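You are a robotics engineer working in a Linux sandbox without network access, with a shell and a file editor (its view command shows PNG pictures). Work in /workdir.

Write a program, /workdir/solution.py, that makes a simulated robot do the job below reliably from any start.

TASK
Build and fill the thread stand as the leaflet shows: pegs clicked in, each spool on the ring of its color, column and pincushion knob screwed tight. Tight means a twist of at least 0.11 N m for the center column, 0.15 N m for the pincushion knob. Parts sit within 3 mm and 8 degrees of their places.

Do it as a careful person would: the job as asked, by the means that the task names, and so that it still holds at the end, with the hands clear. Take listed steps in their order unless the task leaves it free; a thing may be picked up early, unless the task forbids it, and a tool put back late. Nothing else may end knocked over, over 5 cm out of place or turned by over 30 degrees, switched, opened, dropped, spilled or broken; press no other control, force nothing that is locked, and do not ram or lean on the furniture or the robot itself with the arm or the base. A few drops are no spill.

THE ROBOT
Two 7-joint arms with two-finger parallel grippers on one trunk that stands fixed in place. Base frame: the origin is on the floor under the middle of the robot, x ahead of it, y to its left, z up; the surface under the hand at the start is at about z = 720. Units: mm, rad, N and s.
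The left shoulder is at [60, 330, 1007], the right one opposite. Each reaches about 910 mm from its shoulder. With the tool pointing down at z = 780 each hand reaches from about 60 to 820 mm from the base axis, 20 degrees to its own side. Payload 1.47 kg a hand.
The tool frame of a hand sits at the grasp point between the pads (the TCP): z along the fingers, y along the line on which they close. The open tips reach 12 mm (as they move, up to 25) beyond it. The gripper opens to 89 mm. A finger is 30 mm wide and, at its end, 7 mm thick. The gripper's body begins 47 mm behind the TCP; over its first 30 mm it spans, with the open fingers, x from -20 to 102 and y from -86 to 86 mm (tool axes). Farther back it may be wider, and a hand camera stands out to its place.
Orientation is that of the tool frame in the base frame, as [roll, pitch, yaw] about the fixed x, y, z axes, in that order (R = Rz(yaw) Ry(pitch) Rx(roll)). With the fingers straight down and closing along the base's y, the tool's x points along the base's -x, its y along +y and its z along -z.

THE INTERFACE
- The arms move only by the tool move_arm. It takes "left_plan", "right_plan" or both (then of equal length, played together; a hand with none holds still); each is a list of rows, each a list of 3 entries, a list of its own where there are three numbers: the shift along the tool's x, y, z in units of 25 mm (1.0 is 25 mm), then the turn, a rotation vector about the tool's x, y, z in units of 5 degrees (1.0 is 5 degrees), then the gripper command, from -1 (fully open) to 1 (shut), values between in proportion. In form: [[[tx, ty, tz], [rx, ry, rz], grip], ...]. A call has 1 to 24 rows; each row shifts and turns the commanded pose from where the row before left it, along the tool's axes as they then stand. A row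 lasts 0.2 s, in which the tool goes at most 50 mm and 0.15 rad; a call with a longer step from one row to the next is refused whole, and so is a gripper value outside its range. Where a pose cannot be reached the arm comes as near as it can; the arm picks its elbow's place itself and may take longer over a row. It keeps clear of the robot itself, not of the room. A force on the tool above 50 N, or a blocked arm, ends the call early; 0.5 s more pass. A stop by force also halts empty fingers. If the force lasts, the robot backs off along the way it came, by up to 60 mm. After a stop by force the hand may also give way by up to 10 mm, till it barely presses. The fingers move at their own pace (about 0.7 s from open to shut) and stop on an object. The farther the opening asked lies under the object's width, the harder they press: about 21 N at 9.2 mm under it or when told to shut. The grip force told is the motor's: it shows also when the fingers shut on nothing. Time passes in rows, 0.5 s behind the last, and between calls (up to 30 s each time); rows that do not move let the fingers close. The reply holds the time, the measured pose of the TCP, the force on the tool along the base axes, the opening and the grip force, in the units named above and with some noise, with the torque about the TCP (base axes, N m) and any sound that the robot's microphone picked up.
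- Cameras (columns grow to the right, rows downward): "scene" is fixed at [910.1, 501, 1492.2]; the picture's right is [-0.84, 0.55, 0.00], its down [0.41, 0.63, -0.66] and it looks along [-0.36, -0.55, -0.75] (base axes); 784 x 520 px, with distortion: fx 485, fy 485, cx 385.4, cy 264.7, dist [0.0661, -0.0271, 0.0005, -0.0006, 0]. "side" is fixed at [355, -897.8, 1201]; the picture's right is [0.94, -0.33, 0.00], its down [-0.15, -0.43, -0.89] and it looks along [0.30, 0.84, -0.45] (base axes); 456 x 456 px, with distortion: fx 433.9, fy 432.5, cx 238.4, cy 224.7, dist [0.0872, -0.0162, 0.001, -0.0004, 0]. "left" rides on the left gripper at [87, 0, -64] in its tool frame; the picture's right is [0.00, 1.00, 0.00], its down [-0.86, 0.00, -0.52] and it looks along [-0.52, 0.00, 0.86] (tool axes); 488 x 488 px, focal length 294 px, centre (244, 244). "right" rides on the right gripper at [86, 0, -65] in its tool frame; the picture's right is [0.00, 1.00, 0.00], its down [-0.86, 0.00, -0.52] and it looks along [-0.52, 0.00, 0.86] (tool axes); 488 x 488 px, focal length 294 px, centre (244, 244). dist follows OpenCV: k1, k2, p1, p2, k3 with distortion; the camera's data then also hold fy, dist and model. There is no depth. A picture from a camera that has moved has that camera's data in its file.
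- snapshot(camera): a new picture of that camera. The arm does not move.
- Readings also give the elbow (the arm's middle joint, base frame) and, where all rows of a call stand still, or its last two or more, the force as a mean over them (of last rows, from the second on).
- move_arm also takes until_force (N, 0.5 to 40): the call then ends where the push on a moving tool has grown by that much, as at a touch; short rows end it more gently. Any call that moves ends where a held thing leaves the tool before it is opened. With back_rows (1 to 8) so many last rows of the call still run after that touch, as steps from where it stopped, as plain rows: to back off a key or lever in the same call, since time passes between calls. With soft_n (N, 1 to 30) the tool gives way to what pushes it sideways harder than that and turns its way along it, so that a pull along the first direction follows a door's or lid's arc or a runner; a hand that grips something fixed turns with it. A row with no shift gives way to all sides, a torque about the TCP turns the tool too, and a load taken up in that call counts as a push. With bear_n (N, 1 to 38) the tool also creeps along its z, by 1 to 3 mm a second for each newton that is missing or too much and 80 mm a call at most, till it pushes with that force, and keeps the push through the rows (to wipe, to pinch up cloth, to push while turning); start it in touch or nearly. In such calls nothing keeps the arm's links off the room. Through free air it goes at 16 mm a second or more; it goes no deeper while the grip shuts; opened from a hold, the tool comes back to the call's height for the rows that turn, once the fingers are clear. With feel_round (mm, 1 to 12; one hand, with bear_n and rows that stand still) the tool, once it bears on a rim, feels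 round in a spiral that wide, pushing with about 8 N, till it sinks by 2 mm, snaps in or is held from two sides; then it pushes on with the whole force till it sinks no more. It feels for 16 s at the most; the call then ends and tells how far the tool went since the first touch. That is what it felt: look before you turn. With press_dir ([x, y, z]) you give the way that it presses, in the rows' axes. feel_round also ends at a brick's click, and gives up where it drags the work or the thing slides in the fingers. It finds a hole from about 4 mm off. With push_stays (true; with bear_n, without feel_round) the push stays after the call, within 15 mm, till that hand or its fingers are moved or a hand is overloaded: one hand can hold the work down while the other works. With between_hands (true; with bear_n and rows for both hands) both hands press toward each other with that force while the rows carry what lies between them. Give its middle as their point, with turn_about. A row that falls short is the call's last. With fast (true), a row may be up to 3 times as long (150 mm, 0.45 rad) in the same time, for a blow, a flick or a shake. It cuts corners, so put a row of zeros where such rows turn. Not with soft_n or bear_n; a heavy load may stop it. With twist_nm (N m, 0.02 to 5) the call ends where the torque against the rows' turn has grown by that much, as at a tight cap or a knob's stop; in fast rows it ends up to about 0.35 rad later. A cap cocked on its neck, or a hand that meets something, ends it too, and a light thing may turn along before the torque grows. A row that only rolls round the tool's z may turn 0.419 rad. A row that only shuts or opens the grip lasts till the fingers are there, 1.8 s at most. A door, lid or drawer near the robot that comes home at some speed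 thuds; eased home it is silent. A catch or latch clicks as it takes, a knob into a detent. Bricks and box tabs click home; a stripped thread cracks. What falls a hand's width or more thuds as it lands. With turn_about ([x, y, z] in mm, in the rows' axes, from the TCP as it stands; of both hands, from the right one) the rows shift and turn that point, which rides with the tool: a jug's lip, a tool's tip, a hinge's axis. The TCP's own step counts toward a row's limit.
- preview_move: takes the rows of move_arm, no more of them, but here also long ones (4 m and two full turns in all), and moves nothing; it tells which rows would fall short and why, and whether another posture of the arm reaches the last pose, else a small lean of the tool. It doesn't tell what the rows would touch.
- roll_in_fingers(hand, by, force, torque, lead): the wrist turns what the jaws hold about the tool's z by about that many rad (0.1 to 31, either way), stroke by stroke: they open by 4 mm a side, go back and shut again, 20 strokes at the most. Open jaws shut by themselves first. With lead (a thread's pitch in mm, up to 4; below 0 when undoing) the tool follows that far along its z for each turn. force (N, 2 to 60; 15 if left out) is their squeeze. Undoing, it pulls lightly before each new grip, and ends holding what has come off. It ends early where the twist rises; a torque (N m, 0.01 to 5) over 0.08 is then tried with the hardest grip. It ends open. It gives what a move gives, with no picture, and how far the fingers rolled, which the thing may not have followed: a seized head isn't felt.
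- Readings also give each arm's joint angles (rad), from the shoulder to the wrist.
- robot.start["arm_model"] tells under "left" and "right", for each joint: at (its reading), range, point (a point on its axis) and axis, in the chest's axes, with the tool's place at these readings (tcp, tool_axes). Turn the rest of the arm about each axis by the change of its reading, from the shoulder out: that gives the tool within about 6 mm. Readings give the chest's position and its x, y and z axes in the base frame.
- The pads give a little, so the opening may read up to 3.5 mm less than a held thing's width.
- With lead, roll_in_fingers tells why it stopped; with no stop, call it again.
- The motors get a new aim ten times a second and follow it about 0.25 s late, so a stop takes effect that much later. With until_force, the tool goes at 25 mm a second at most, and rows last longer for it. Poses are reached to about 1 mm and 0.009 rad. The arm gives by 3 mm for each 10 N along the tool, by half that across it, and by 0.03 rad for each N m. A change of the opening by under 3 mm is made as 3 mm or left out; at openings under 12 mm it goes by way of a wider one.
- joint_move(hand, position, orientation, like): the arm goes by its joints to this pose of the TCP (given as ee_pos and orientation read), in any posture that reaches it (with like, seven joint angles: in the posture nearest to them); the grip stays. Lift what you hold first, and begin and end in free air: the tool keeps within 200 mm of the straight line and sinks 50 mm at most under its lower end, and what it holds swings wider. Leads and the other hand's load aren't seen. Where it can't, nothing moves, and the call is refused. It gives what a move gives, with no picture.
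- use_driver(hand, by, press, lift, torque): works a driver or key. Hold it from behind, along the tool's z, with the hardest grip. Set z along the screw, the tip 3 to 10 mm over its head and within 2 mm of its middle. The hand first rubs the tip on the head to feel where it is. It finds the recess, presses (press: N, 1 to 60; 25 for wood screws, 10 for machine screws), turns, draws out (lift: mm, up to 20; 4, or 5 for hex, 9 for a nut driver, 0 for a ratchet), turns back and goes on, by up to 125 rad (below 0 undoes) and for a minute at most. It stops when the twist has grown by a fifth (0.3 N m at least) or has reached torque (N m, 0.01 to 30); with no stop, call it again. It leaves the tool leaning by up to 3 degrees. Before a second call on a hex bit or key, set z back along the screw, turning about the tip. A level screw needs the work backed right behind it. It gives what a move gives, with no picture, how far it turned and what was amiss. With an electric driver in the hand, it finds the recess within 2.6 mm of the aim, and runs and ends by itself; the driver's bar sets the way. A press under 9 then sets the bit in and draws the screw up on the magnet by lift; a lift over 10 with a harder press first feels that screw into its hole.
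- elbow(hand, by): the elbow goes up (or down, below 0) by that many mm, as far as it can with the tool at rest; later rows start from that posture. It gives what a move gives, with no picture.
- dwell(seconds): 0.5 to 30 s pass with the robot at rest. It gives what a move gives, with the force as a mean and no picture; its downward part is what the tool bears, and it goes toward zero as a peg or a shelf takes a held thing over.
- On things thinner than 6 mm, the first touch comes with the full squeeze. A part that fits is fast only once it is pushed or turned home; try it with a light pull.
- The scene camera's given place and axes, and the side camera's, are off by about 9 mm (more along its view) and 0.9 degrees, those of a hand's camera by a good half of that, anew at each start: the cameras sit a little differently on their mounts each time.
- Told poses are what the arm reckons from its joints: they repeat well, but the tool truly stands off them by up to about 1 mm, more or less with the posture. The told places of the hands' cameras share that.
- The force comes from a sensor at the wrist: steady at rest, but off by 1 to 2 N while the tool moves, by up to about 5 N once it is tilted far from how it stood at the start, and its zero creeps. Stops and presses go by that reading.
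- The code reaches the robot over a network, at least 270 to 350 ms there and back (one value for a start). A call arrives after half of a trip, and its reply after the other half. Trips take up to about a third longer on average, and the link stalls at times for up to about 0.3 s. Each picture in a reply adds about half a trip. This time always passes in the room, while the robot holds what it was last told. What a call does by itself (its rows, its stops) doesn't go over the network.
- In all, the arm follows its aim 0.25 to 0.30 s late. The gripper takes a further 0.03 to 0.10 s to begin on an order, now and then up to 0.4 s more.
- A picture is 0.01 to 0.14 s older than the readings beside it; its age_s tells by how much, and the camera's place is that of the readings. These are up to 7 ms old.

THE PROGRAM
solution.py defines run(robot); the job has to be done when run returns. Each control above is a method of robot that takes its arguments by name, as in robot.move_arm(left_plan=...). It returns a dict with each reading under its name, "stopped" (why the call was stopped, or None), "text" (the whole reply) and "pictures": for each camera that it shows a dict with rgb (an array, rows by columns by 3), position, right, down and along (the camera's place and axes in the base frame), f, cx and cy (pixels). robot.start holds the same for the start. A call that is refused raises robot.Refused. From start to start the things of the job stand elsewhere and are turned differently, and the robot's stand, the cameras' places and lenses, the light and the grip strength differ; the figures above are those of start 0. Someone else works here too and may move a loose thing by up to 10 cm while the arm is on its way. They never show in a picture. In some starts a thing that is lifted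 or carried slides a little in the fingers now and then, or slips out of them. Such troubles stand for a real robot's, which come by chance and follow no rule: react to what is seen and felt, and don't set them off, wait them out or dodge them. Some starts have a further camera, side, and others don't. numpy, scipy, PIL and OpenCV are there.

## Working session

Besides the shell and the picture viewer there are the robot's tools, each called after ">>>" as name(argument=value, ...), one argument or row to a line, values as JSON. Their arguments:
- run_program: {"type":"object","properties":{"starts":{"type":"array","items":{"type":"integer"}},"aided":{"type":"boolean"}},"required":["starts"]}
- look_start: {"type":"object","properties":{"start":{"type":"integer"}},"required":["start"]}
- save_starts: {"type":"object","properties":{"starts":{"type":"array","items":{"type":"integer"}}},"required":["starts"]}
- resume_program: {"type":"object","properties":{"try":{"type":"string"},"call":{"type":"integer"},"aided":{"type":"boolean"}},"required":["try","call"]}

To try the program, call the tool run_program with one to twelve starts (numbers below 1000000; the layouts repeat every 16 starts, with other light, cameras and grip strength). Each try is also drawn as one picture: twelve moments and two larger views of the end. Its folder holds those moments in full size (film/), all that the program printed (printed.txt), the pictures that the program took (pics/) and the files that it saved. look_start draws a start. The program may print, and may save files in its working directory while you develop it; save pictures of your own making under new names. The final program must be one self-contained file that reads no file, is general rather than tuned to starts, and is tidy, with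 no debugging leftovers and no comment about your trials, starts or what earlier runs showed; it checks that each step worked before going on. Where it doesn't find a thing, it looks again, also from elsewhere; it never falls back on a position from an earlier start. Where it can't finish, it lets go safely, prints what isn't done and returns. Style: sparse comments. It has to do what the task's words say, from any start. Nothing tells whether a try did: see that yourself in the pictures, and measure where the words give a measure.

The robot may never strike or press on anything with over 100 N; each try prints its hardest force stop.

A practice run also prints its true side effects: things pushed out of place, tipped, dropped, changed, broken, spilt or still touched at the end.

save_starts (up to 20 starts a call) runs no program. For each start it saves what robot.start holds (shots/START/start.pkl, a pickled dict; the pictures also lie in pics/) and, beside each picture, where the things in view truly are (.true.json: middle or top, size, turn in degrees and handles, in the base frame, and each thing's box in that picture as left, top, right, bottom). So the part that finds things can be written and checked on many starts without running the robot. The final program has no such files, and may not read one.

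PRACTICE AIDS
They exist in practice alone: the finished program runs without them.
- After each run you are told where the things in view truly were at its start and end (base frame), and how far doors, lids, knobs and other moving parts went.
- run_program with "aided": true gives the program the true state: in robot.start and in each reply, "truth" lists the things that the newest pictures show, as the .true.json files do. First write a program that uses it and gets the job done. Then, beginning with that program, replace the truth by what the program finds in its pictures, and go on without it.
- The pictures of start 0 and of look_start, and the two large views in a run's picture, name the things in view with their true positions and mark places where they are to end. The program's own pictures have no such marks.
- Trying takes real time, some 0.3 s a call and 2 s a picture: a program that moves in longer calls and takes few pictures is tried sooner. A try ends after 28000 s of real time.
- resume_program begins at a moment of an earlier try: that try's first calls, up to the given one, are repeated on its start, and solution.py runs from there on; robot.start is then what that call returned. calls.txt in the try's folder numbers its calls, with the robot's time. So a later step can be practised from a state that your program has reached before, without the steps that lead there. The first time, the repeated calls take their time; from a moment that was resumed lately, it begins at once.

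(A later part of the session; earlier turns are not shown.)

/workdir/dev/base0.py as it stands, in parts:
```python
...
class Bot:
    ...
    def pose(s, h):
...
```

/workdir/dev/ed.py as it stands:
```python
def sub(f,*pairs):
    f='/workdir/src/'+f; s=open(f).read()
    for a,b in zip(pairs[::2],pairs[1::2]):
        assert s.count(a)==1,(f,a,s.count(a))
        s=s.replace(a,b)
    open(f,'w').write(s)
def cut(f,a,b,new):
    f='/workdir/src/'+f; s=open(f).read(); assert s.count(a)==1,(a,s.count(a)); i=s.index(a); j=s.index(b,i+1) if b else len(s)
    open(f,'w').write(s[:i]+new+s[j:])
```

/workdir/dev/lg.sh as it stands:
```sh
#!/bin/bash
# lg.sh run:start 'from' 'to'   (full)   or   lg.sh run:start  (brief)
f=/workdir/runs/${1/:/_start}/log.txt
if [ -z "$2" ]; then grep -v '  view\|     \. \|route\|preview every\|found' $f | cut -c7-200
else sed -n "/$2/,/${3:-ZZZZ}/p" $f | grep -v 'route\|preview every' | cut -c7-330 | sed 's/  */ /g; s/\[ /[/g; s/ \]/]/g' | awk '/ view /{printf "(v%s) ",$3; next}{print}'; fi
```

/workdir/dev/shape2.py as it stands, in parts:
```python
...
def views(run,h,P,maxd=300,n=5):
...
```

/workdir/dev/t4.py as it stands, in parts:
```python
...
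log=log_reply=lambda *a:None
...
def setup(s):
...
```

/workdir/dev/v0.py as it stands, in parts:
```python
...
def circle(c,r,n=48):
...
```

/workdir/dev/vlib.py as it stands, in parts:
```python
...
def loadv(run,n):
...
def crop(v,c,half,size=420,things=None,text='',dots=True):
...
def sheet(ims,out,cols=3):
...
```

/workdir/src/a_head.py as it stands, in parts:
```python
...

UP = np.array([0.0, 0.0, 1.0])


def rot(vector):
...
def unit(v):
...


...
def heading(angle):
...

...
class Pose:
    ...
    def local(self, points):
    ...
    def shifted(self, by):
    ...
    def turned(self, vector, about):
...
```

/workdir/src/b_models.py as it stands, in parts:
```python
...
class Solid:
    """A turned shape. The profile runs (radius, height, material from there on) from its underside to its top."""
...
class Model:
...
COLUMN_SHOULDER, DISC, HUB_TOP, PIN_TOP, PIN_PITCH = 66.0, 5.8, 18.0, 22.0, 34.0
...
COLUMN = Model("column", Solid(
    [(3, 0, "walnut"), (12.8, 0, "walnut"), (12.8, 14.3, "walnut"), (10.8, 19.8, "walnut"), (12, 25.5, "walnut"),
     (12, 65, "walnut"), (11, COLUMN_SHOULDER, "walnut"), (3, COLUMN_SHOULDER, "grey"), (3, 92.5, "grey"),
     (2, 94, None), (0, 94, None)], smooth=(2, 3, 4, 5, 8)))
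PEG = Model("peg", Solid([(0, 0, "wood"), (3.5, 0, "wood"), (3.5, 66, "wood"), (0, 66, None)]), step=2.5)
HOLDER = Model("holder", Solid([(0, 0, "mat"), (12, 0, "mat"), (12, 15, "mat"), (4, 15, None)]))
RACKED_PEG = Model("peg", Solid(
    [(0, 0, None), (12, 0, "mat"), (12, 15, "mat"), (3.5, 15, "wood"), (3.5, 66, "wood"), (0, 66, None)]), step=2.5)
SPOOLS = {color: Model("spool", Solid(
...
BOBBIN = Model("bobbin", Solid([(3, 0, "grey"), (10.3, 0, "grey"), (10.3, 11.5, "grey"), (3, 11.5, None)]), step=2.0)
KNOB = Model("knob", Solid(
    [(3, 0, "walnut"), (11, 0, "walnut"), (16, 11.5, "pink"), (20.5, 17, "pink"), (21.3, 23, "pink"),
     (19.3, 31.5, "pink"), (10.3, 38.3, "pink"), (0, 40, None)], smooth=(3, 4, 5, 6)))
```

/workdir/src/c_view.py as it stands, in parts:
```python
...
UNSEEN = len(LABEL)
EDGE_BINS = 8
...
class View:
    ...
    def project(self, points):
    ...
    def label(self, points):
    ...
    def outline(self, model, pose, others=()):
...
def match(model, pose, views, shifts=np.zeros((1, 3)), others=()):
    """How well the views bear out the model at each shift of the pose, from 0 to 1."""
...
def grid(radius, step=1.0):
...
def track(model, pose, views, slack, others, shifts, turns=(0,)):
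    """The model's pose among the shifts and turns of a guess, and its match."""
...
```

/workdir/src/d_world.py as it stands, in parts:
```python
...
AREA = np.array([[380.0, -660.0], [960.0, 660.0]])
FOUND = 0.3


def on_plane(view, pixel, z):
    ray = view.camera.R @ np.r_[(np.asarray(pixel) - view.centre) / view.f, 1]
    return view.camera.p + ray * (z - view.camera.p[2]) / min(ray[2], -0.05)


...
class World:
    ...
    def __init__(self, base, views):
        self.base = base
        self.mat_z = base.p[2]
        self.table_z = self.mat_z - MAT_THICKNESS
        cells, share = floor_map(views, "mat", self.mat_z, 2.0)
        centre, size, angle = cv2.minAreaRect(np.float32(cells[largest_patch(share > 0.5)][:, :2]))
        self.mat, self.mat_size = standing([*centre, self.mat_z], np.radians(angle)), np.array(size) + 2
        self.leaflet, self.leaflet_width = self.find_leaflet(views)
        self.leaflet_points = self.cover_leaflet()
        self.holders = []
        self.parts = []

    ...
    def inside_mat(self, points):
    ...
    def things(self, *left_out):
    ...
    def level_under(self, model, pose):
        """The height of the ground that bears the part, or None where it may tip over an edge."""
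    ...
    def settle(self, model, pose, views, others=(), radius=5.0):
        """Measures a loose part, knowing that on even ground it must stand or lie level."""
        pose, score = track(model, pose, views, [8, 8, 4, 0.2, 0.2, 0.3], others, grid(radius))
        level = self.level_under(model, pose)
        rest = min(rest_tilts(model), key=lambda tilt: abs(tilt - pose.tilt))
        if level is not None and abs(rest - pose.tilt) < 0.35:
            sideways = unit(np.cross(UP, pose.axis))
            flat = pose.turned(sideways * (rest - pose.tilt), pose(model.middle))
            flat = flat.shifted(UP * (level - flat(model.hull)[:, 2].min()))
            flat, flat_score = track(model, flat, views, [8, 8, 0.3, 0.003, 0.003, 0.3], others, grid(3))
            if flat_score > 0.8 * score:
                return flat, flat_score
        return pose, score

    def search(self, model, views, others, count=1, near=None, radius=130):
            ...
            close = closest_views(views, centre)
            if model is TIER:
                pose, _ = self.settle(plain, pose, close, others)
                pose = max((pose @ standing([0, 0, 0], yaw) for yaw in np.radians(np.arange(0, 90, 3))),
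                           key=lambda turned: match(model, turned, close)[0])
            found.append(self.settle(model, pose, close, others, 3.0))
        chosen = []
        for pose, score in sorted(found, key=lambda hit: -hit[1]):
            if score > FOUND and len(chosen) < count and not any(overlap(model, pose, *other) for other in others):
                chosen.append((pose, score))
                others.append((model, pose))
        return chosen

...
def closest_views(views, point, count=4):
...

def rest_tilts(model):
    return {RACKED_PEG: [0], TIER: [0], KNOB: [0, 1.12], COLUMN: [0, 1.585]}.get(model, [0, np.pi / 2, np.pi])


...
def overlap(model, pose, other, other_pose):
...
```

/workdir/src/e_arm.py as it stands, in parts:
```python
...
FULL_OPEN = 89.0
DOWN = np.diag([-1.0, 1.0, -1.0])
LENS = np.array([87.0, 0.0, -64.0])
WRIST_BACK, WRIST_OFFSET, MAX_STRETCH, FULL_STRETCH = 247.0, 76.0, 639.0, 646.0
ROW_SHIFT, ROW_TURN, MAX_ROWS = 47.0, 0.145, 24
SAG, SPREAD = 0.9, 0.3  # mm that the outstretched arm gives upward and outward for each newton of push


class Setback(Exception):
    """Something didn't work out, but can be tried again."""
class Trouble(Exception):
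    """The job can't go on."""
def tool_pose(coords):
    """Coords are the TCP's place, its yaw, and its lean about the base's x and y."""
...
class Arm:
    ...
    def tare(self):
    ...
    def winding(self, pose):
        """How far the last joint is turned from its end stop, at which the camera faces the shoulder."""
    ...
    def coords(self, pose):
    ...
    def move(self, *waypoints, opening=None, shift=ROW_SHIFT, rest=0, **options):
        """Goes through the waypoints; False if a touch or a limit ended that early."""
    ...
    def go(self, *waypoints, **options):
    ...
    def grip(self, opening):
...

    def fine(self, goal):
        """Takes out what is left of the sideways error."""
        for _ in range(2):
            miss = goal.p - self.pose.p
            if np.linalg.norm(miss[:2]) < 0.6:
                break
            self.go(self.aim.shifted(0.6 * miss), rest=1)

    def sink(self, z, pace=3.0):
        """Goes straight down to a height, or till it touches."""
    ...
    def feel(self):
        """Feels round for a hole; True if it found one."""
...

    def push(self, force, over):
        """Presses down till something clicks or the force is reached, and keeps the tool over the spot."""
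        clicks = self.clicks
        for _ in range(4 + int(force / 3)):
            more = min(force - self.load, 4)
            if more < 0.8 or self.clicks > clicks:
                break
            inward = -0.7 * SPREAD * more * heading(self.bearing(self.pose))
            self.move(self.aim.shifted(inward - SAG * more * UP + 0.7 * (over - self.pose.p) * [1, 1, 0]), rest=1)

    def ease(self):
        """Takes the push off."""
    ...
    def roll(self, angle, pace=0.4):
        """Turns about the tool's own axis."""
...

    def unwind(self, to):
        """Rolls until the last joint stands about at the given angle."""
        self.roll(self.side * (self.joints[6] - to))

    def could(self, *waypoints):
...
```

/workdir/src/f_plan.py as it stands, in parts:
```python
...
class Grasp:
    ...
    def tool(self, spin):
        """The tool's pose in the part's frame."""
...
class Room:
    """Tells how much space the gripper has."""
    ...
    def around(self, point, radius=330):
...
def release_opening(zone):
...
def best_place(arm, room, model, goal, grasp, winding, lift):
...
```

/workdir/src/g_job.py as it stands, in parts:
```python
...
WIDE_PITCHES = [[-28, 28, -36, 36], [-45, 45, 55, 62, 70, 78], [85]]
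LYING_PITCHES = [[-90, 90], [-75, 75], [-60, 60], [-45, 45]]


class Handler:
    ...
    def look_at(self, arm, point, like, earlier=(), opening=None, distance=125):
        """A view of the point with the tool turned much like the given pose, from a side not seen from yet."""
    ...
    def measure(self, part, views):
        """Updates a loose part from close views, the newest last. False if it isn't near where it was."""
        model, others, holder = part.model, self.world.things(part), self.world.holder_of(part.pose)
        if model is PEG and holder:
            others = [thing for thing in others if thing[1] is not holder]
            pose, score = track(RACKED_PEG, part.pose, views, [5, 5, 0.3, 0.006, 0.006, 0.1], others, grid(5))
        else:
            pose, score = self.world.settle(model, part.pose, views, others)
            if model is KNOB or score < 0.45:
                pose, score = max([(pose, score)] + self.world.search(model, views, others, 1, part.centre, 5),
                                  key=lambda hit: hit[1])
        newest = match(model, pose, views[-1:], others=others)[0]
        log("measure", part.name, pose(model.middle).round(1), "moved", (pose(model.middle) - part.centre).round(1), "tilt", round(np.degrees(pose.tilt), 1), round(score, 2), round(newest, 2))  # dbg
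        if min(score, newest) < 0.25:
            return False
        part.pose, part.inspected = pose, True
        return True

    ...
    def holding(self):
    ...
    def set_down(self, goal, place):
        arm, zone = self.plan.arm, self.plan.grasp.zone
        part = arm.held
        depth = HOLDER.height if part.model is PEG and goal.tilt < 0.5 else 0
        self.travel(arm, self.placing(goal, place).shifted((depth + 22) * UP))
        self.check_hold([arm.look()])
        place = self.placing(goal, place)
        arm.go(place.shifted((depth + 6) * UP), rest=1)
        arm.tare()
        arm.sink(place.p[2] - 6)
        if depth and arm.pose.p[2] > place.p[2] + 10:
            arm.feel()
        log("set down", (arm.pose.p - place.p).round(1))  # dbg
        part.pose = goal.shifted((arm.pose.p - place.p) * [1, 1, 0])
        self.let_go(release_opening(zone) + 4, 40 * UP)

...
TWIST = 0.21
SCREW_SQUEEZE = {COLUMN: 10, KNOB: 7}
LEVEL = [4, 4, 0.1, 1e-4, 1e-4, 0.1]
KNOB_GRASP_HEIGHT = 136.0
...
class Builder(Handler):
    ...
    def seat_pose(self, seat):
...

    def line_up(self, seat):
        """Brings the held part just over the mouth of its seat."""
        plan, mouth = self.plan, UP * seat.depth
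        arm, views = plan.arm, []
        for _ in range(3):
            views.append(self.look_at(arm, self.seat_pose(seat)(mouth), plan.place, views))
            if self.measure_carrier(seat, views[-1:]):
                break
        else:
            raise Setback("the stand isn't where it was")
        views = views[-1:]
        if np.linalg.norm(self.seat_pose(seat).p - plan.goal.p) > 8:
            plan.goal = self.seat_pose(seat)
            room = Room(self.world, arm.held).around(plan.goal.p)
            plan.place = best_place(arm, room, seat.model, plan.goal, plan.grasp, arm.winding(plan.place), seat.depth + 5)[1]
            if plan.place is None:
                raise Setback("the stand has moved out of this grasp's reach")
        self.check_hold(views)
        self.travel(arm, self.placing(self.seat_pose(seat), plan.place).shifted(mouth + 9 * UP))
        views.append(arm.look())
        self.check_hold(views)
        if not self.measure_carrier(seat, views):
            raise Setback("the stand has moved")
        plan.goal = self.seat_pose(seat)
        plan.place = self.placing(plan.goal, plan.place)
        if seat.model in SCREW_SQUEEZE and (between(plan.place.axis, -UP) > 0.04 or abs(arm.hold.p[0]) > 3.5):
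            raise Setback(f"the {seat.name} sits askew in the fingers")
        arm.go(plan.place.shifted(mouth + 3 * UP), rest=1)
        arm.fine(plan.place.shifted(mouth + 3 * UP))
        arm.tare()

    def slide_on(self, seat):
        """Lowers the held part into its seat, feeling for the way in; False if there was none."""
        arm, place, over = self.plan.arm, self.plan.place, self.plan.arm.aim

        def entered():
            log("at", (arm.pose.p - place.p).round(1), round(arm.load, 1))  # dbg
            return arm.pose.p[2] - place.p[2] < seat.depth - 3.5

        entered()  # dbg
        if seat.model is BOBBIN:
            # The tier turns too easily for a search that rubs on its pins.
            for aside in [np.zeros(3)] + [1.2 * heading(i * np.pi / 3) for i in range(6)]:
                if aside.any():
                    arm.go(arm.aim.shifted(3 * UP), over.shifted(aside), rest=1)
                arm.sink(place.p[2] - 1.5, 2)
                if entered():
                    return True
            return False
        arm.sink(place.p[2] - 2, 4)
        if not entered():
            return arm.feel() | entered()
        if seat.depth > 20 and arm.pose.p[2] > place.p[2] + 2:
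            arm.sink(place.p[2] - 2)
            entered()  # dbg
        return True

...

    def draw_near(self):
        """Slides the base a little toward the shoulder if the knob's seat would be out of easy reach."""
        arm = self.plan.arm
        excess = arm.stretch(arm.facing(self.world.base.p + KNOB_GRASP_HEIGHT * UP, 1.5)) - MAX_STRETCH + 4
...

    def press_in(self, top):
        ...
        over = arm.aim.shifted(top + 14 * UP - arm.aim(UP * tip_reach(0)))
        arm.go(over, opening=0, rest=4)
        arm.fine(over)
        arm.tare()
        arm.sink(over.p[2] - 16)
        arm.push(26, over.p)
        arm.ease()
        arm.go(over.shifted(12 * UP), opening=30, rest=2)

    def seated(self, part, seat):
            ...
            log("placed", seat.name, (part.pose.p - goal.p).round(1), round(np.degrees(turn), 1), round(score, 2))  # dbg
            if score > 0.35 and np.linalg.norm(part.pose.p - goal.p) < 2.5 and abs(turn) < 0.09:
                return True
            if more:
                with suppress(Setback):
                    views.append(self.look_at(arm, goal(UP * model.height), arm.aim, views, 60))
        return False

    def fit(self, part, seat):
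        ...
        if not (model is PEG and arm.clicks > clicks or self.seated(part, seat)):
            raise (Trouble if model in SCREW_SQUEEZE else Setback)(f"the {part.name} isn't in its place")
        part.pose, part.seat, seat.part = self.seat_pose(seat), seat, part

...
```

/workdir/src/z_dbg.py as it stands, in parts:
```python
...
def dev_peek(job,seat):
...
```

```bash
cd /workdir; for s in 14 7; do dev/lg.sh 008:$s '===== bobbin 1' 'SETBACK' | grep -A30 'in hand' | cut -c1-150 | sed 's/ T .* q [^|]*//' | head -24; done; grep -h placed runs/008_*/log.txt | cut -c14-100 | sed 's/  */ /g' | grep -v 'peg\|knob'
```

```text
 408] in hand [-0.4 1.1 -0.] [0.001 -0.001 -0.] [0.55] slid [-0.4 0.9 7.5] [0.09 -0. -0.] 0.2
 412] . l [672.8 -43.1 867.8] [0.28 0.02 -0.08] F [0.4 -0.2 0.4]
(v45)  412] in hand [-0. -0.7 -0.] [0.002 -0.004 -0.] [0.7] slid [-0.9 -1.1 0.7] [0.03 -0. -0.] 0.74
 412] carrier tier [643.5 -62.4 809.7] 35.7 0.72
 414] . l [671.7 -42.3 861.7] [0.27 0.02 -0.08] F [0.3 -0.3 0.5]
 414] at [-0.5 0.2 18.8] 0.0
 416] . l [672.8 -42.1 855.5] [0.27 0.02 -0.08] F [0.2 -0.2 0.]| stopped in row 6 (left hand): TOUCH
 416] at [0.6 0.4 12.6] -0.5
 418] . l [672. -42.1 856.6] [0.27 0.02 -0.08] F [0.4 -0.5 0.4]
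 419] . l [672.7 -42.2 878.7] [0.27 0.02 -0.08] F [0.6 -0.2 0.5]
(v46)  419] carrier tier [643.4 -62.5 809.7] 34.9 0.68
 419] placed bobbin 1 [-0.4 0.2 2.8] 0.0 0.77
 419] carrier tier [643.4 -62.5 809.7] 34.9 0.69
 419] placed bobbin 1 [-0.4 0.2 2.8] 0.0 0.77
 419] carrier tier [643.4 -62.5 809.7] 34.9 0.69
 419] placed bobbin 1 [-0.4 0.2 2.8] 0.0 0.77
 419] SETBACK the bobbin isn't in its place
 405] in hand [-0.9 -0.2 -0.] [0.001 0.001 -0.] [0.63] slid [0.9 0.2 9.9] [-0.06 -0. 0.01] 0.12
 409] . l [720.8 56. 865.5] [0.32 0.03 -0.08] F [-0.3 0.2 -0.4]
(v45)  409] in hand [-0.2 -0.4 -0.] [0. -0.006 -0.] [0.67] slid [1.4 -0.7 10.8] [-0. -0. 0.] 0.16
 409] carrier tier [694.3 34.2 807.4] 38.9 0.72
 411] . l [721. 56.6 859.6] [0.32 0.03 -0.08] F [-0.2 0.4 -0.5]
 412] . l [721.1 56.5 860.1] [0.33 0.03 -0.08] F [-0.2 0.4 -0.5]
 413] . l [719.7 56.1 859.9] [0.33 0.03 -0.08] F [-0.3 0.2 -0.5]
 413] at [-0.8 -0.1 18.9] 0.0
 415] . l [720. 56. 855.6] [0.33 0.03 -0.08] F [-0.1 0.6 0.]| stopped in row 5 (left hand): TOUCH
 415] at [-0.5 -0.2 14.6] 0.5
 417] . l [720.8 55.5 859.6] [0.33 0.03 -0.08] F [-0.2 0.3 -0.5]
 419] . l [720.9 56.4 853.4] [0.32 0.03 -0.08] F [-0.2 0.5 -0.8]| stopped in row 6 (left hand): TOUCH
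 419] at [0.4 0.2 12.4] -0.3
 420] . l [720.8 55.6 854.2] [0.33 0.03 -0.08] F [-0.2 0.6 -0.3]
 422] . l [720.8 55.7 875.7] [0.32 0.03 -0.08] F [-0.3 0.8 -0.4]
(v46)  422] carrier tier [693.6 33.8 807.3] 38.6 0.69
 422] placed bobbin 1 [-0.2 0. 2.6] 0.0 0.77
 422] carrier tier [693.6 33.8 807.3] 38.6 0.7
 422] placed bobbin 1 [-0.2 0.1 2.6] 0.0 0.77
 422] carrier tier [693.6 33.8 807.3] 38.6 0.7
 422] placed bobbin 1 [-0.2 0.1 2.6] 0.0 0.77
 422] SETBACK the bobbin isn't in its place
placed center column [-0.1 -0.2 -0.3] 0.0 0.61
placed yellow spool [-0. 0.4 -2.1] -0.0 0.58
placed bobbin tier [-0.3 0. 0.7] -0.1 0.74
placed bobbin 1 [-0.4 0.2 2.8] 0.0 0.77
placed bobbin 1 [-0.4 0.2 2.8] 0.0 0.77
placed bobbin 1 [-0.4 0.2 2.8] 0.0 0.77
placed center column [-0.1 -0.3 -0.5] 0.0 0.59
placed yellow spool [-0.2 0.5 -1.6] -0.0 0.59
placed bobbin tier [-0.2 -0.3 0.8] -0.1 0.71
placed bobbin 1 [-0.5 -0.2 2.2] -0.0 0.78
placed bobbin 2 [-0.4 0.4 1. ] -0.0 0.72
placed bobbin 3 [0.1 0. 1.3] -0.0 0.81
placed bobbin 4 [-0.1 -0.1 1.3] -0.0 0.72
placed center column [-0.2 -0.2 -0.5] 0.0 0.41
placed yellow spool [-0.3 -0. -1.4] -0.0 0.59
placed bobbin tier [ 0.4 -0.3 1. ] 0.2 0.71
placed bobbin 1 [-0.2 0. 2.6] 0.0 0.77
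placed bobbin 1 [-0.2 0.1 2.6] 0.0 0.77
placed bobbin 1 [-0.2 0.1 2.6] 0.0 0.77
placed center column [-0. -0.4 -0.2] -0.0 0.67
placed yellow spool [-0.4 0.1 -0.6] 0.0 0.6
placed bobbin tier [-0.2 -0.8 0.2] 0.1 0.73
placed bobbin 1 [-0.3 -0.3 1.2] 0.0 0.82
placed bobbin 2 [ 0.3 -0.4 0.8] 0.0 0.71
placed bobbin 3 [0.5 0.1 2. ] -0.0 0.8
placed bobbin 4 [0.2 0.3 1.1] -0.0 0.58
```

```bash
cd /workdir/dev; cat > t9.py <<'E'
from vlib import *
ims=[]
for run,n in [('008:6',29),('008:6',28),('008:9',29)]:
    v=loadv(run,n)
    pegs=[p for m,p in v.things if m is PEG]; p=min(pegs,key=lambda p:np.linalg.norm(p.p-v.tool([30,0,70])))
    ims+=[crop(v,p([0,0,64]),9,size=300,dots=False)]
for run,n in [('008:9',31),('008:14',31),('008:7',31)]:
    v=loadv(run,n); ims+=[crop(v,v.held[1]([0,0,0]),9,size=300,dots=False)]
for n in (35,36,37):
    v=loadv('008:6',n); ims+=[crop(v,v.camera([0,0,100]),83,size=300,dots=False)]
sheet(ims,'/workdir/tmp/v.png')
E
python3 t9.py; cd ..; dev/lg.sh 008:6 'SETBACK the peg isn' '===== peg at orange' | grep -v ' \. [lr] ' | cut -c1-170 | head -30
```

```text
 358] SETBACK the peg isn't in its place
 358] plan peg right final pitch 0 w 7 depth 9.0 open 21 [704.2 -59.2 798.7 -2.6 0. -0.] [705.1 -58.9 799.4 -2.6 0. -0.]
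(v35)  362] measure peg [715.9 -19.4 744.6] moved [11.5 39.8 -17.] tilt 92.3 0.36 0.36
 362] SETBACK the peg lay otherwise than it had seemed
 368] plan peg left pitch 85 w 7 depth 1.1 open 16 [708.6 1.5 769.4 5. -0. -0.] [530.4 69.8 781.7 3.8 1. -1.1]
(v36)  374] measure peg [691.4 8.7 747.4] moved [-24.5 28.1 2.9] tilt 89.4 0.4 0.4
 374] SETBACK the peg lay otherwise than it had seemed
 382] plan peg right pitch 78 w 7 depth 1.1 open 21 [673.6 28.1 770.7 -0.8 -0.2 -0.1] [533.7 67.1 784.6 -2.3 1. -0.9]
(v37)  387] measure peg [652.9 26.4 747.7] moved [-38.4 17.6 0.2] tilt 91.7 0.43 0.43
 387] SETBACK the peg lay otherwise than it had seemed
 387] plan peg right pitch 70 w 7 depth 2.2 open 21 [626.4 36.3 769.8 -0.2 -0.2 -0.3] [538. 66.5 787.5 -2.1 1.1 -0.6]
(v38)  392] measure peg [654.1 23. 748.1] moved [1.1 -3.4 0.5] tilt 84.9 0.38 0.38
(v39)  395] measure peg [650.9 24.3 749.2] moved [-3.2 1.3 1.1] tilt 85.7 0.33 0.29
 400] gripped 0.0 [-0.1 0.4 22.2]
 403] SETBACK the fingers missed the peg
 403] plan peg right final pitch 0 w 7 depth 9.0 open 21 [548.7 135. 795.9 -1.2 0. -0.] [705.1 -58.9 799.4 -2.6 0. -0.]
(v40)  408] measure peg [549.4 135.7 758.7] moved [0.6 0.7 -0.] tilt 0.0 0.79 0.73
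(v41)  410] measure peg [549.3 135.7 758.3] moved [-0. 0. -0.4] tilt 0.0 0.8 0.53
 416] gripped 6.8 [0. -0.2 16.1]
(v42)  422] carrier base [643.1 -60.8 725.3] 1.6 0.72
 422] in hand [0.2 -0.4 -0.] [-0.001 -0.001 0.] [0.53] slid [-1.3 -0.5 2.9] [0.02 -0. 0.] 0.52
(v43)  424] in hand [-0.6 -0.4 -0.] [-0. -0.001 0.] [0.41] slid [-0.4 -0.8 11.] [0. 0. 0.] 0.49
 424] carrier base [643.2 -60.7 725.4] 1.6 0.67
 427] at [-0.1 0.3 15.2] 0.0
 428] at [0.3 0.3 6.8] -1.8
 434] pushed [-0.5 -0.2 4.] 11.5 0
 454] ===== peg at orange
```

View /workdir/tmp/v.png

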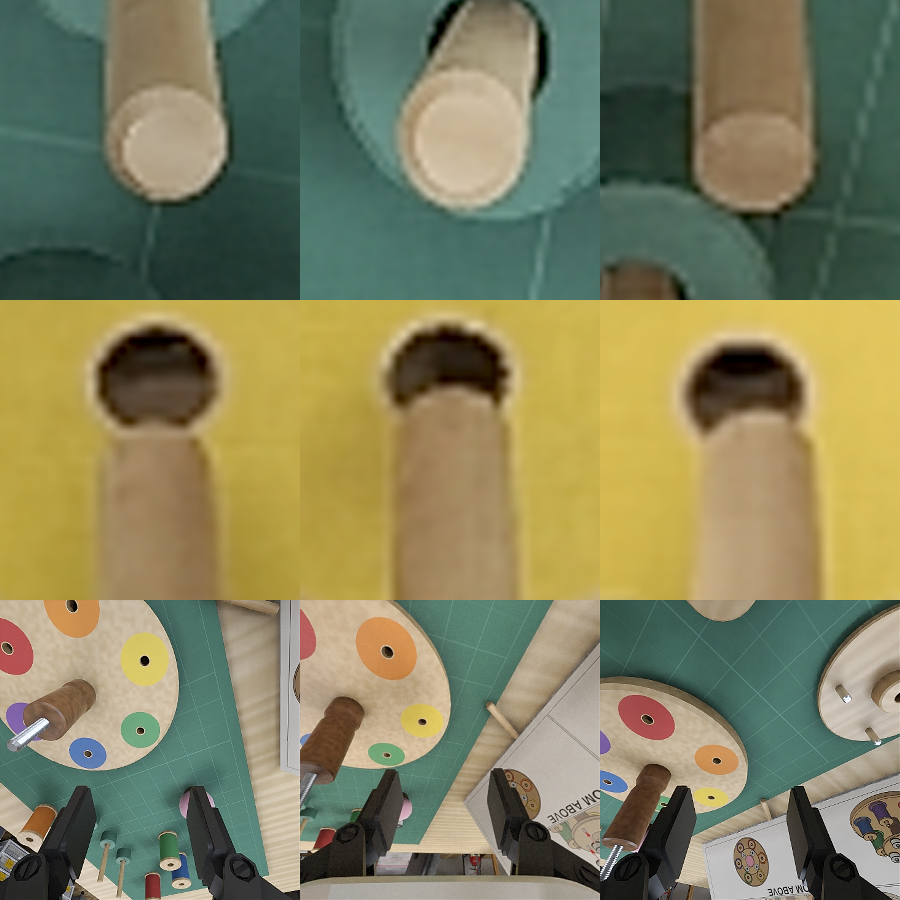

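```bash
cd /workdir; cat > tmp/e1.py <<'E'
import sys; sys.path.insert(0,'/workdir/dev')
from ed import *
sub('b_models.py',
'''PEG = Model("peg", Solid([(0, 0, "wood"), (3.5, 0, "wood"), (3.5, 66, "wood"), (0, 66, None)]), step=2.5)''',
'''PEG_TOP = [(3.5, 65.3, "wood"), (2.8, 66, "wood"), (0, 66, None)]
PEG = Model("peg", Solid([(0, 0, "wood"), (2.8, 0, "wood"), (3.5, 0.7, "wood"), *PEG_TOP]), step=2.5)''',
'''RACKED_PEG = Model("peg", Solid(
    [(0, 0, None), (12, 0, "mat"), (12, 15, "mat"), (3.5, 15, "wood"), (3.5, 66, "wood"), (0, 66, None)]), step=2.5)''',
'''RACKED_PEG = Model("peg", Solid([(0, 0, None), (12, 0, "mat"), (12, 15, "mat"), (3.5, 15, "wood"), *PEG_TOP]), step=2.5)''')
sub('d_world.py','FOUND = 0.3\n','',
'''def on_plane(''','''def convincing(model, pose, score):
    """A lying peg needs a good match, as any rim on wood looks somewhat like one."""
    return score > (0.5 if model is PEG and pose.tilt > 0.5 else 0.3)


def on_plane(''',
'''            if score > FOUND and len(chosen) < count and not any(overlap(model, pose, *other) for other in others):
''','''            free = not any(overlap(model, pose, *other) for other in others)
            if convincing(model, pose, score) and free and len(chosen) < count:
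''')
cut('e_arm.py','    def fine(self','    def push(self','''    def sink(self, over, z, pace=3.0):
        """Comes in under a pose, then goes straight down to a height or till it touches."""
        self.aim = self.pose
        self.move(over.shifted(-2 * UP), over.shifted(UP * (z - over.p[2])), until_force=3, shift=pace)

    def probe(self, over, floor, mouth, radius, force):
        """Feels for a hole under a pose and at six spots round it; True once the tool is below the mouth's height."""
        self.go(over, rest=1)
        self.tare()
        for aside in [np.zeros(3)] + [radius * heading(i * np.pi / 3) for i in range(6)]:
            if aside.any():
                raised = self.aim.shifted(3.5 * UP)
                over = over.shifted(UP * (raised.p[2] - over.p[2]))
                self.go(raised, over.shifted(aside), rest=1)
            self.sink(over.shifted(aside), floor)
            if self.pose.p[2] > mouth:
                self.push(force, over.p + aside)
            log("probe", (self.pose.p - over.p)[:2].round(1), round(self.pose.p[2] - mouth, 1), round(self.load, 1))  # dbg
            self.ease()
            if self.pose.p[2] < mouth:
                return True
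        return False

''')
sub('e_arm.py','''        clicks = self.clicks
        for _ in range(4 + int(force / 3)):
            more = min(force - self.load, 4)
            if more < 0.8 or self.clicks > clicks:
''','''        clicks, floor = self.clicks, self.pose.p[2] - 8
        for _ in range(4 + int(force / 3)):
            more = min(force - self.load, 4.5)
            if more < 1 or self.clicks > clicks or self.pose.p[2] < floor:
''',
'''    def unwind(self, to):
        """Rolls until the last joint stands about at the given angle."""
        self.roll(self.side * (self.joints[6] - to))
''','''    def wind_back(self):
        self.roll(self.side * self.joints[6] - STROKE / 2)

    def screw_stroke(self, axis, twist):
        """Turns clockwise about an upright axis, following the thread; False if the twist rose first."""
        angles = np.arange(0, self.side * self.joints[6] + STROKE / 2, 0.14)[1:]
        return self.move(*[self.aim.turned(-UP * angle, axis).shifted(-UP * LEAD * angle / (2 * np.pi))
                           for angle in angles], twist_nm=twist)
''',
'''SAG, SPREAD''' if False else '''ROW_SHIFT, ROW_TURN, MAX_ROWS = 47.0, 0.145, 24
''','''ROW_SHIFT, ROW_TURN, MAX_ROWS = 47.0, 0.145, 24
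STROKE, LEAD = 4.7, 1.0
''')
sub('g_job.py',
'''        if min(score, newest) < 0.25:
''','''        if not convincing(model, pose, min(score, newest) + 0.05):
''',
'''        arm.go(place.shifted((depth + 6) * UP), rest=1)
        arm.tare()
        arm.sink(place.p[2] - 6)
        if depth and arm.pose.p[2] > place.p[2] + 10:
            arm.feel()
''','''        over = place.shifted((depth + 6) * UP)
        if not depth:
            arm.go(over, rest=1)
            arm.sink(over, place.p[2] - 6)
        elif not any(arm.probe(over, place.p[2] - 6, place.p[2] + depth - 5, radius, 0) for radius in PROBE_RADII):
            raise Setback("the peg doesn't go into its holder")
''',
'''LYING_PITCHES = [[-90, 90], [-75, 75], [-60, 60], [-45, 45]]
''','''LYING_PITCHES = [[-90, 90], [-75, 75], [-60, 60], [-45, 45]]
PROBE_RADII = [1.3, 2.3, 1.8]
''',
'SCREW_SQUEEZE = {COLUMN: 10, KNOB: 7}\n','THREADED = (COLUMN, KNOB)\n',
'''        for _ in range(3):
            views.append(self.look_at(arm, self.seat_pose(seat)(mouth), plan.place, views))''',
'''        if seat.model in THREADED:
            self.aim_at(seat, 3 + 1.7 * arm.side)
        for _ in range(3):
            views.append(self.look_at(arm, self.seat_pose(seat)(mouth), plan.place, views))''',
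'''            plan.goal = self.seat_pose(seat)
            room = Room(self.world, arm.held).around(plan.goal.p)
            plan.place = best_place(arm, room, seat.model, plan.goal, plan.grasp, arm.winding(plan.place), seat.depth + 5)[1]
            if plan.place is None:
                raise Setback("the stand has moved out of this grasp's reach")
''','''            self.aim_at(seat, arm.winding(plan.place))
''',
'''    def line_up(self, seat):
''','''    def aim_at(self, seat, winding):
        plan = self.plan
        plan.goal = self.seat_pose(seat)
        room = Room(self.world, plan.arm.held).around(plan.goal.p)
        plan.place = best_place(plan.arm, room, seat.model, plan.goal, plan.grasp, winding, seat.depth + 5)[1]
        if plan.place is None:
            raise Setback("the stand has moved out of this grasp's reach")

    def line_up(self, seat):
''',
'''        if seat.model in SCREW_SQUEEZE and (between''','''        if seat.model in THREADED and (between''',
'''        arm.go(plan.place.shifted(mouth + 3 * UP), rest=1)
        arm.fine(plan.place.shifted(mouth + 3 * UP))
        arm.tare()
''','')
cut('g_job.py','    def slide_on(self','    def draw_near(self','''    def slide_on(self, seat, radius):
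        """Lowers the held part into its seat, feeling for the way in; False if there was none."""
        arm, place, model = self.plan.arm, self.plan.place, seat.model
        floor, mouth = place.p[2] - 2, place.p[2] + seat.depth
        inside = mouth - (2.3 if model is KNOB else 3.5)
        if not arm.probe(place.shifted((seat.depth + 4) * UP), floor, inside, radius, 0 if model is BOBBIN else 4.5):
            if arm.pose.p[2] > mouth + 1.5:
                arm.hold = arm.hold.shifted((mouth - arm.pose.p[2]) * UP @ arm.pose.R)
            arm.go(arm.aim.shifted(12 * UP))
            return False
        for _ in range(0 if model in (*THREADED, PEG) else 2):
            log("at", (arm.pose.p - place.p).round(1), round(arm.load, 1))  # dbg
            if arm.pose.p[2] > place.p[2] + 2.5:
                arm.sink(arm.pose, floor)
        log("at", (arm.pose.p - place.p).round(1), round(arm.load, 1))  # dbg
        return True

    def screw(self, seat):
        """Turns the part on in strokes, pressing the base onto the mat so that it doesn't turn along."""
        plan, snug = self.plan, False
        arm, grasp = plan.arm, np.r_[plan.goal.p[:2], plan.place.p[2] + 2]
        axis = arm.pose(arm.hold.p)
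        for _ in range(18):
            arm.push(6 if snug else 4.5, arm.pose.p)
            if snug and self.tighten():
                return
            snug = not arm.screw_stroke(axis, 0.06)
            arm.ease()
            arm.grip(release_opening(plan.grasp.zone))
            arm.wind_back()
            arm.go(tool_pose([*grasp, arm.coords(arm.aim)[3], 0, 0]), rest=1)
            dev_peek(self, seat)  # dbg
            arm.tare()
            arm.grip(0)
            axis = arm.aim.p
            if not self.holding():
                raise Setback(f"the {seat.name} has come off")
        raise Trouble(f"the {seat.name} doesn't come tight")

    def tighten(self):
        arm = self.plan.arm
        for _ in range(7):
            if arm.twist > TWIST - 0.015:
                break
            arm.roll(np.clip((TWIST - arm.twist) / 0.7, 0.04, 0.2), 0.07)
        log("twist", round(arm.twist, 2), round(arm.load, 1))  # dbg
        return arm.twist > TWIST - 0.035

''')
sub('g_job.py',
'''        arm.go(over, opening=0, rest=4)
        arm.fine(over)
        arm.tare()
        arm.sink(over.p[2] - 16)
        arm.push(26, over.p)
''','''        arm.go(over, opening=0, rest=4)
        arm.tare()
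        arm.sink(over, over.p[2] - 16)
        arm.push(26, over.p)
''',
'''        for _ in range(3):
            self.line_up(seat)
            if self.slide_on(seat):
                break
            arm.go(arm.aim.shifted(12 * UP))
        else:
            raise Setback(f"the {part.name} doesn't go on")
        if model in SCREW_SQUEEZE:
            arm.held, part.pose = None, plan.goal
            self.screw(seat)
            if model is COLUMN:
                self.draw_near()
        elif model is PEG and arm.clicks == clicks:
            arm.push(12, plan.place.p)
            log("pushed", (arm.pose.p - plan.place.p).round(1), round(arm.load, 1), arm.clicks - clicks)  # dbg
            arm.ease()
''','''        for radius in PROBE_RADII:
            self.line_up(seat)
            if self.slide_on(seat, radius):
                break
        else:
            raise Setback(f"the {part.name} doesn't go on")
        if model in THREADED:
            arm.held, part.pose = None, plan.goal
            self.screw(seat)
        elif model is PEG and arm.clicks == clicks:
            arm.push(11, plan.place.p)
            log("pushed", (arm.pose.p - plan.place.p).round(1), round(arm.load, 1), arm.clicks - clicks)  # dbg
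        arm.ease()
        if model is COLUMN:
            self.draw_near()
''',
'(Trouble if model in SCREW_SQUEEZE else Setback)','(Trouble if model in THREADED else Setback)',
'''            if score > 0.35 and np.linalg.norm(part.pose.p - goal.p) < 2.5 and abs(turn) < 0.09:
''','''            error = (part.pose.p - goal.p) * [1, 1, 0.9 if model in (*THREADED, PEG) else 0.55]
            if score > 0.35 and np.linalg.norm(error) < 2.5 and abs(turn) < 0.09:
''',
'goal(UP * model.height), arm.aim, views, 60)','goal(UP * max(model.height, seat.depth)), arm.aim, views, 60)')
E
python3 tmp/e1.py; grep -n 'fine\|feel\|unwind\|SQUEEZE\|FOUND' src/*.py; cat dev/t4.py
```

```text
src/c_view.py:189:def refine(model, pose, views, slack, others=()):
src/c_view.py:223:    pose = refine(model, poses[turn].shifted(shifts[shift]), views, slack, others)
src/g_job.py:274:        still = refine(model, arm.hold, views, [1, 1, 0.1, 0.015, 0.005, 0.02])
src/g_job.py:437:        """Lowers the held part into its seat, feeling for the way in; False if there was none."""
import sys; sys.path.insert(0,'dev')
from t2 import *
for f in sorted(glob.glob('/workdir/src/[e-g]_*.py')): exec(compile(open(f).read(),f,'exec'))
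log=log_reply=lambda *a:None
Arm.could=lambda *a:True; Handler.make_way=lambda *a:None
class R: start=pickle.load(open('shots/0/start.pkl','rb'))
def setup(s):
    run=f'runs/005_start{s}'; j=Builder(R)
    fn=f'tmp/w{s}.pkl'; w,V,B=survey(run); j.world=w
    w.holders=[p for p,_ in w.search(RACKED_PEG,V,w.things(),6)]
    w.parts=[Part(PEG,p) for p in w.holders]+[Part(m) for m in [*SPOOLS.values(),KNOB,COLUMN,TIER]+[BOBBIN]*4]
    if os.path.exists(fn):
        for p,q in zip(w.parts,pickle.load(open(fn,'rb'))): p.pose=Pose(*q)
    j.find_missing(V); pickle.dump([(p.pose.p,p.pose.R) for p in w.parts],open(fn,'wb')); return j,V
if __name__=='__main__':
  for s in sys.argv[1:]:
    j,V=setup(s); print('START',s,j.world.base.p.round())
    for seat in leaflet_steps():
        out=''
        for k in range(4):
            t=time.time()
            try: part,final=j.choose(j.candidates(seat),j.seat_pose(seat),seat.depth)
            except Trouble as e: out+=str(e); part=j.candidates(seat)[0]; break
            plan=j.plan; a=plan.arm; out+=' | %s p%d w%d d%.0f o%d t%d/%d %.0fs'%(a.name[0],round(np.degrees(plan.grasp.pitch)),plan.grasp.zone.width,plan.grasp.depth,plan.opening,np.degrees(between(plan.pick.axis,-UP)),np.degrees(between(plan.place.axis,-UP)),time.time()-t)
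            if not final: out+=' from %s to %s'%(part.centre.round(),plan.goal.p[:2].round())
            part.pose=plan.goal
            if final: break
        part.pose=j.seat_pose(seat); part.seat=seat; seat.part=part
        if 'from' in out or 'no way' in out or ' p0 ' not in out and '-v' in os.environ.get('V',''): print(' ',seat.name,out)
```

```bash
cd /workdir; python3 - <<'E'
import sys; sys.path.insert(0,'/workdir/dev')
from ed import *
sub('g_job.py','arm.go(tool_pose([*grasp, arm.coords(arm.aim)[3], 0, 0]), rest=1)','arm.move(tool_pose([*grasp, arm.coords(arm.aim)[3], 0, 0]), rest=1)')
E
cat > dev/t10.py <<'E'
from t4 import *
ims=[]
for s in sys.argv[1:]:
    j,V=setup(s); w=j.world; col=[p for p in w.parts if p.model is COLUMN][0]
    print(s,'base',w.base.p.round(),'col',col.pose.p.round(1),col.pose.axis.round(2),'inside',w.inside_mat(col.pose([[0,0,0],[0,0,33],[0,0,66],[0,0,94]])).round(),'leaf',w.leaflet.local(col.pose([[0,0,0],[0,0,66],[0,0,94]])).round().tolist(),w.leaflet_width/2)
    v=closest_views(V,col.centre)[0]
    u=v.project(col.centre); s_=90*294/np.linalg.norm(v.camera.p-col.centre); k=210/s_
    im=cv2.warpAffine(v.rgb[...,::-1].copy(),np.array([[k,0,210-u[0]*k],[0,k,210-u[1]*k]]),(420,420),flags=cv2.INTER_CUBIC)
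    for p in (v.project(v.outline(COLUMN,col.pose)[0])-u)*k+210: cv2.circle(im,tuple(np.round(p).astype(int).tolist()),1,(0,255,0),-1)
    ims.append(im)
cv2.imwrite('tmp/v.png',np.hstack(ims))
E
PYTHONPATH=dev python3 dev/t10.py 1 5 12
```

```text
Traceback (most recent call last):
  File "/workdir/dev/t10.py", line 1, in <module>
    from t4 import *
  File "/workdir/dev/t4.py", line 2, in <module>
    from t2 import *
  File "/workdir/dev/t2.py", line 2, in <module>
    from lib import *
  File "/workdir/dev/lib.py", line 3, in <module>
    for f in sorted(glob.glob('/workdir/src/[a-d]_*.py')): exec(compile(open(f).read(),f,'exec'))
                                                           ~~~~^^^^^^^^^^^^^^^^^^^^^^^^^^^^^^^^^^
  File "/workdir/src/a_head.py", line 8, in <module>
    import cv2
ModuleNotFoundError: No module named 'cv2'
```

View /workdir/tmp/v.png

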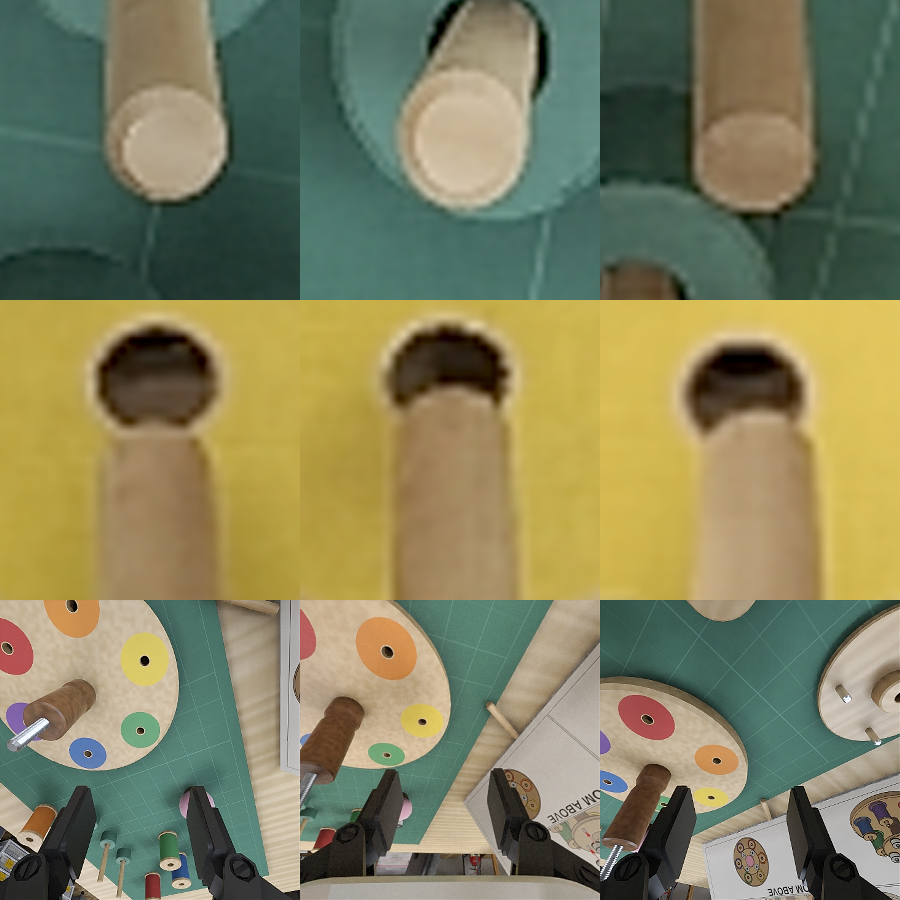

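```bash
cd /workdir; python3 dev/t10.py 1 5 12
```

```text
1 base [645. -14. 725.] col [ 816.4 -184.9  732.4] [-0.17 -0.99 -0.02] inside [-45. -40. -34. -30.] leaf [[-15.0, -152.0, 13.0], [-28.0, -216.0, 12.0], [-33.0, -244.0, 12.0]] 209.0
5 base [695. -17. 725.] col [849.1 -82.1 732. ] [ 0.26  0.97 -0.01] inside [-28. -37. -45. -52.] leaf [[-38.0, -86.0, 13.0], [-15.0, -24.0, 12.0], [-6.0, 2.0, 12.0]] 211.0
12 base [645. -17. 726.] col [ 754.6 -269.4  741.1] [ 0.86 -0.49 -0.14] inside [ 16. -12. -40. -64.] leaf [[-40.0, -273.0, 21.0], [17.0, -305.0, 12.0], [41.0, -318.0, 8.0]] 211.0
```

View /workdir/tmp/v.png

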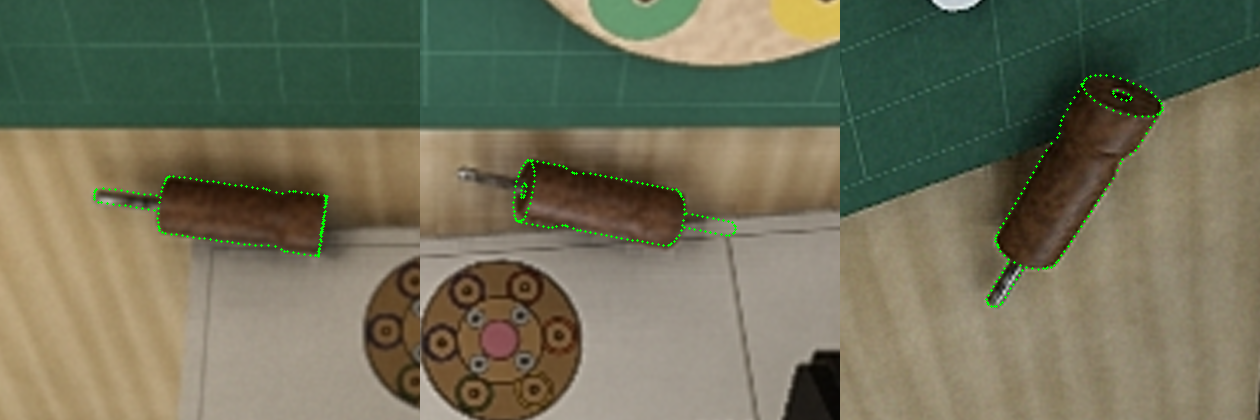

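```bash
cd /workdir; cat > dev/t11.py <<'E'
from t4 import *
ROD=Model("rod",Solid([(3,68,"grey"),(3,92.5,"grey"),(2,94,None),(0,94,None)],smooth=(1,)),step=1.5)
def edge(model,pose,views):
    out=[]
    for view in views:
        points, normals = view.outline(model, pose)
        bins = np.round(np.arctan2(normals[:, 1], normals[:, 0]) * EDGE_BINS / np.pi).astype(int) % EDGE_BINS
        index = view.index(points); ok=view.labels[index] != UNSEEN
        out.append((view.ridges[(bins,*index)]/255*ok).sum()/(ok.sum()+8))
    return np.round(out,2)
for s in sys.argv[1:]:
    j,V=setup(s); w=j.world; col=[p for p in w.parts if p.model is COLUMN][0]
    vs=closest_views(V,col.centre)
    for name,p in (('as found',col.pose),('flipped',col.pose@Pose(UP*66,DOWN))):
        p,sc=w.settle(COLUMN,p,vs,w.things(col),3)
        print(s,name,round(sc,2),'rod',match(ROD,p,vs).round(2),edge(ROD,p,vs))
E
python3 dev/t11.py 1 4 5 7 8 11 12 15
```

```text
1 as found 0.57 rod [0.32] [0.62 0.56 0.63 0.62]
1 flipped 0.56 rod [0.27] [0.34 0.   0.34 0.  ]
4 as found 0.5 rod [0.37] [0.5  0.49 0.52]
4 flipped 0.19 rod [0.] [0.15 0.16 0.09]
5 as found 0.54 rod [0.33] [0.37 0.37 0.39 0.31]
5 flipped 0.46 rod [0.18] [0.55 0.56 0.48 0.  ]
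7 as found 0.56 rod [0.53] [0.55 0.   0.68 0.55]
7 flipped 0.13 rod [0.] [0.14 0.28 0.21 0.  ]
8 as found 0.62 rod [0.51] [0.57 0.61 0.63]
8 flipped 0.26 rod [0.01] [0.19 0.14 0.13]
11 as found 0.6 rod [0.52] [0.68 0.49 0.65 0.5 ]
11 flipped 0.33 rod [0.04] [0.43 0.38 0.43 0.42]
12 as found 0.67 rod [0.2] [0.52 0.39 0.59 0.32]
12 flipped 0.27 rod [0.01] [0.15 0.16 0.14 0.33]
15 as found 0.56 rod [0.57] [0.62 0.58 0.73]
15 flipped 0.46 rod [0.18] [0.19 0.32 0.24]
```

```bash
cd /workdir; python3 - <<'E'
import sys; sys.path.insert(0,'/workdir/dev')
from ed import *
sub('d_world.py','''def rest_tilts(model):''','''def rod_contrast(column, views):
    """How much the place of the column's rod differs in colour from both of its sides."""
    axis, contrasts = column(np.arange(COLUMN_SHOULDER + 5, COLUMN.height - 2)[:, None] * UP), []
    for view in views:
        points = axis + np.array([-6, -1.5, 0, 1.5, 6])[:, None, None] * unit(np.cross(column.axis, view.camera.p - axis))
        shade = view.smooth[view.index(points)]
        difference = np.linalg.norm(shade[1:-1] - shade[[0, -1], None], axis=-1).mean(1).min(0)
        contrasts += list(difference[(view.label(points) != UNSEEN).all(0)])
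    return np.median(contrasts) if len(contrasts) > 5 else np.nan


def rest_tilts(model):''',
'''        level = self.level_under(model, pose)
''','''        turned = pose @ Pose(UP * COLUMN_SHOULDER, DOWN)
        if model is COLUMN and pose.tilt > 1 and rod_contrast(turned, views) > 1.3 * rod_contrast(pose, views):
            pose, score = track(model, turned, views, [8, 8, 4, 0.2, 0.2, 0.3], others, grid(radius))
        level = self.level_under(model, pose)
''')
sub('e_arm.py','DOWN = np.diag([-1.0, 1.0, -1.0])\n','')
sub('a_head.py','UP = np.array([0.0, 0.0, 1.0])\n','UP = np.array([0.0, 0.0, 1.0])\nDOWN = np.diag([-1.0, 1.0, -1.0])\n')
sub('../dev/t11.py',"""        p,sc=w.settle(COLUMN,p,vs,w.things(col),3)
        print(s,name,round(sc,2),'rod',match(ROD,p,vs).round(2),edge(ROD,p,vs))""","""        print(s,name,round(rod_contrast(p,vs),2),[round(rod_contrast(p,[v]),1) for v in vs])""")
E
python3 dev/t11.py 1 4 5 7 8 11 12 15 | sed 's/np.float32//g'
```

```text
1 as found 2.79 [(3.0), (1.7), (3.1), (2.5)]
1 flipped 0.82 [(0.9), nan, (0.5), nan]
4 as found 2.63 [(3.3), (2.7), (1.8)]
4 flipped 0.27 [(0.2), (0.3), (0.2)]
5 as found 0.74 [(0.9), (0.8), (0.8), (0.7)]
5 flipped 1.25 [(1.4), (0.9), (1.8), nan]
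7 as found 3.2 [(3.2), nan, (6.5), (2.4)]
7 flipped 0.37 [(0.4), (0.3), (0.8), nan]
8 as found 3.77 [(3.4), (6.2), (2.8)]
8 flipped 0.22 [(0.2), (0.4), (0.2)]
11 as found 5.42 [(6.3), (1.5), (5.5), nan]
11 flipped 1.24 [(1.3), (1.1), (1.2), (1.3)]
12 as found 2.84 [(3.1), (1.4), (3.4), nan]
12 flipped 0.48 [(0.4), (0.4), (0.4), (0.6)]
15 as found 2.71 [(2.7), (2.0), (5.6)]
15 flipped 0.61 [(0.5), (0.7), (0.6)]
```

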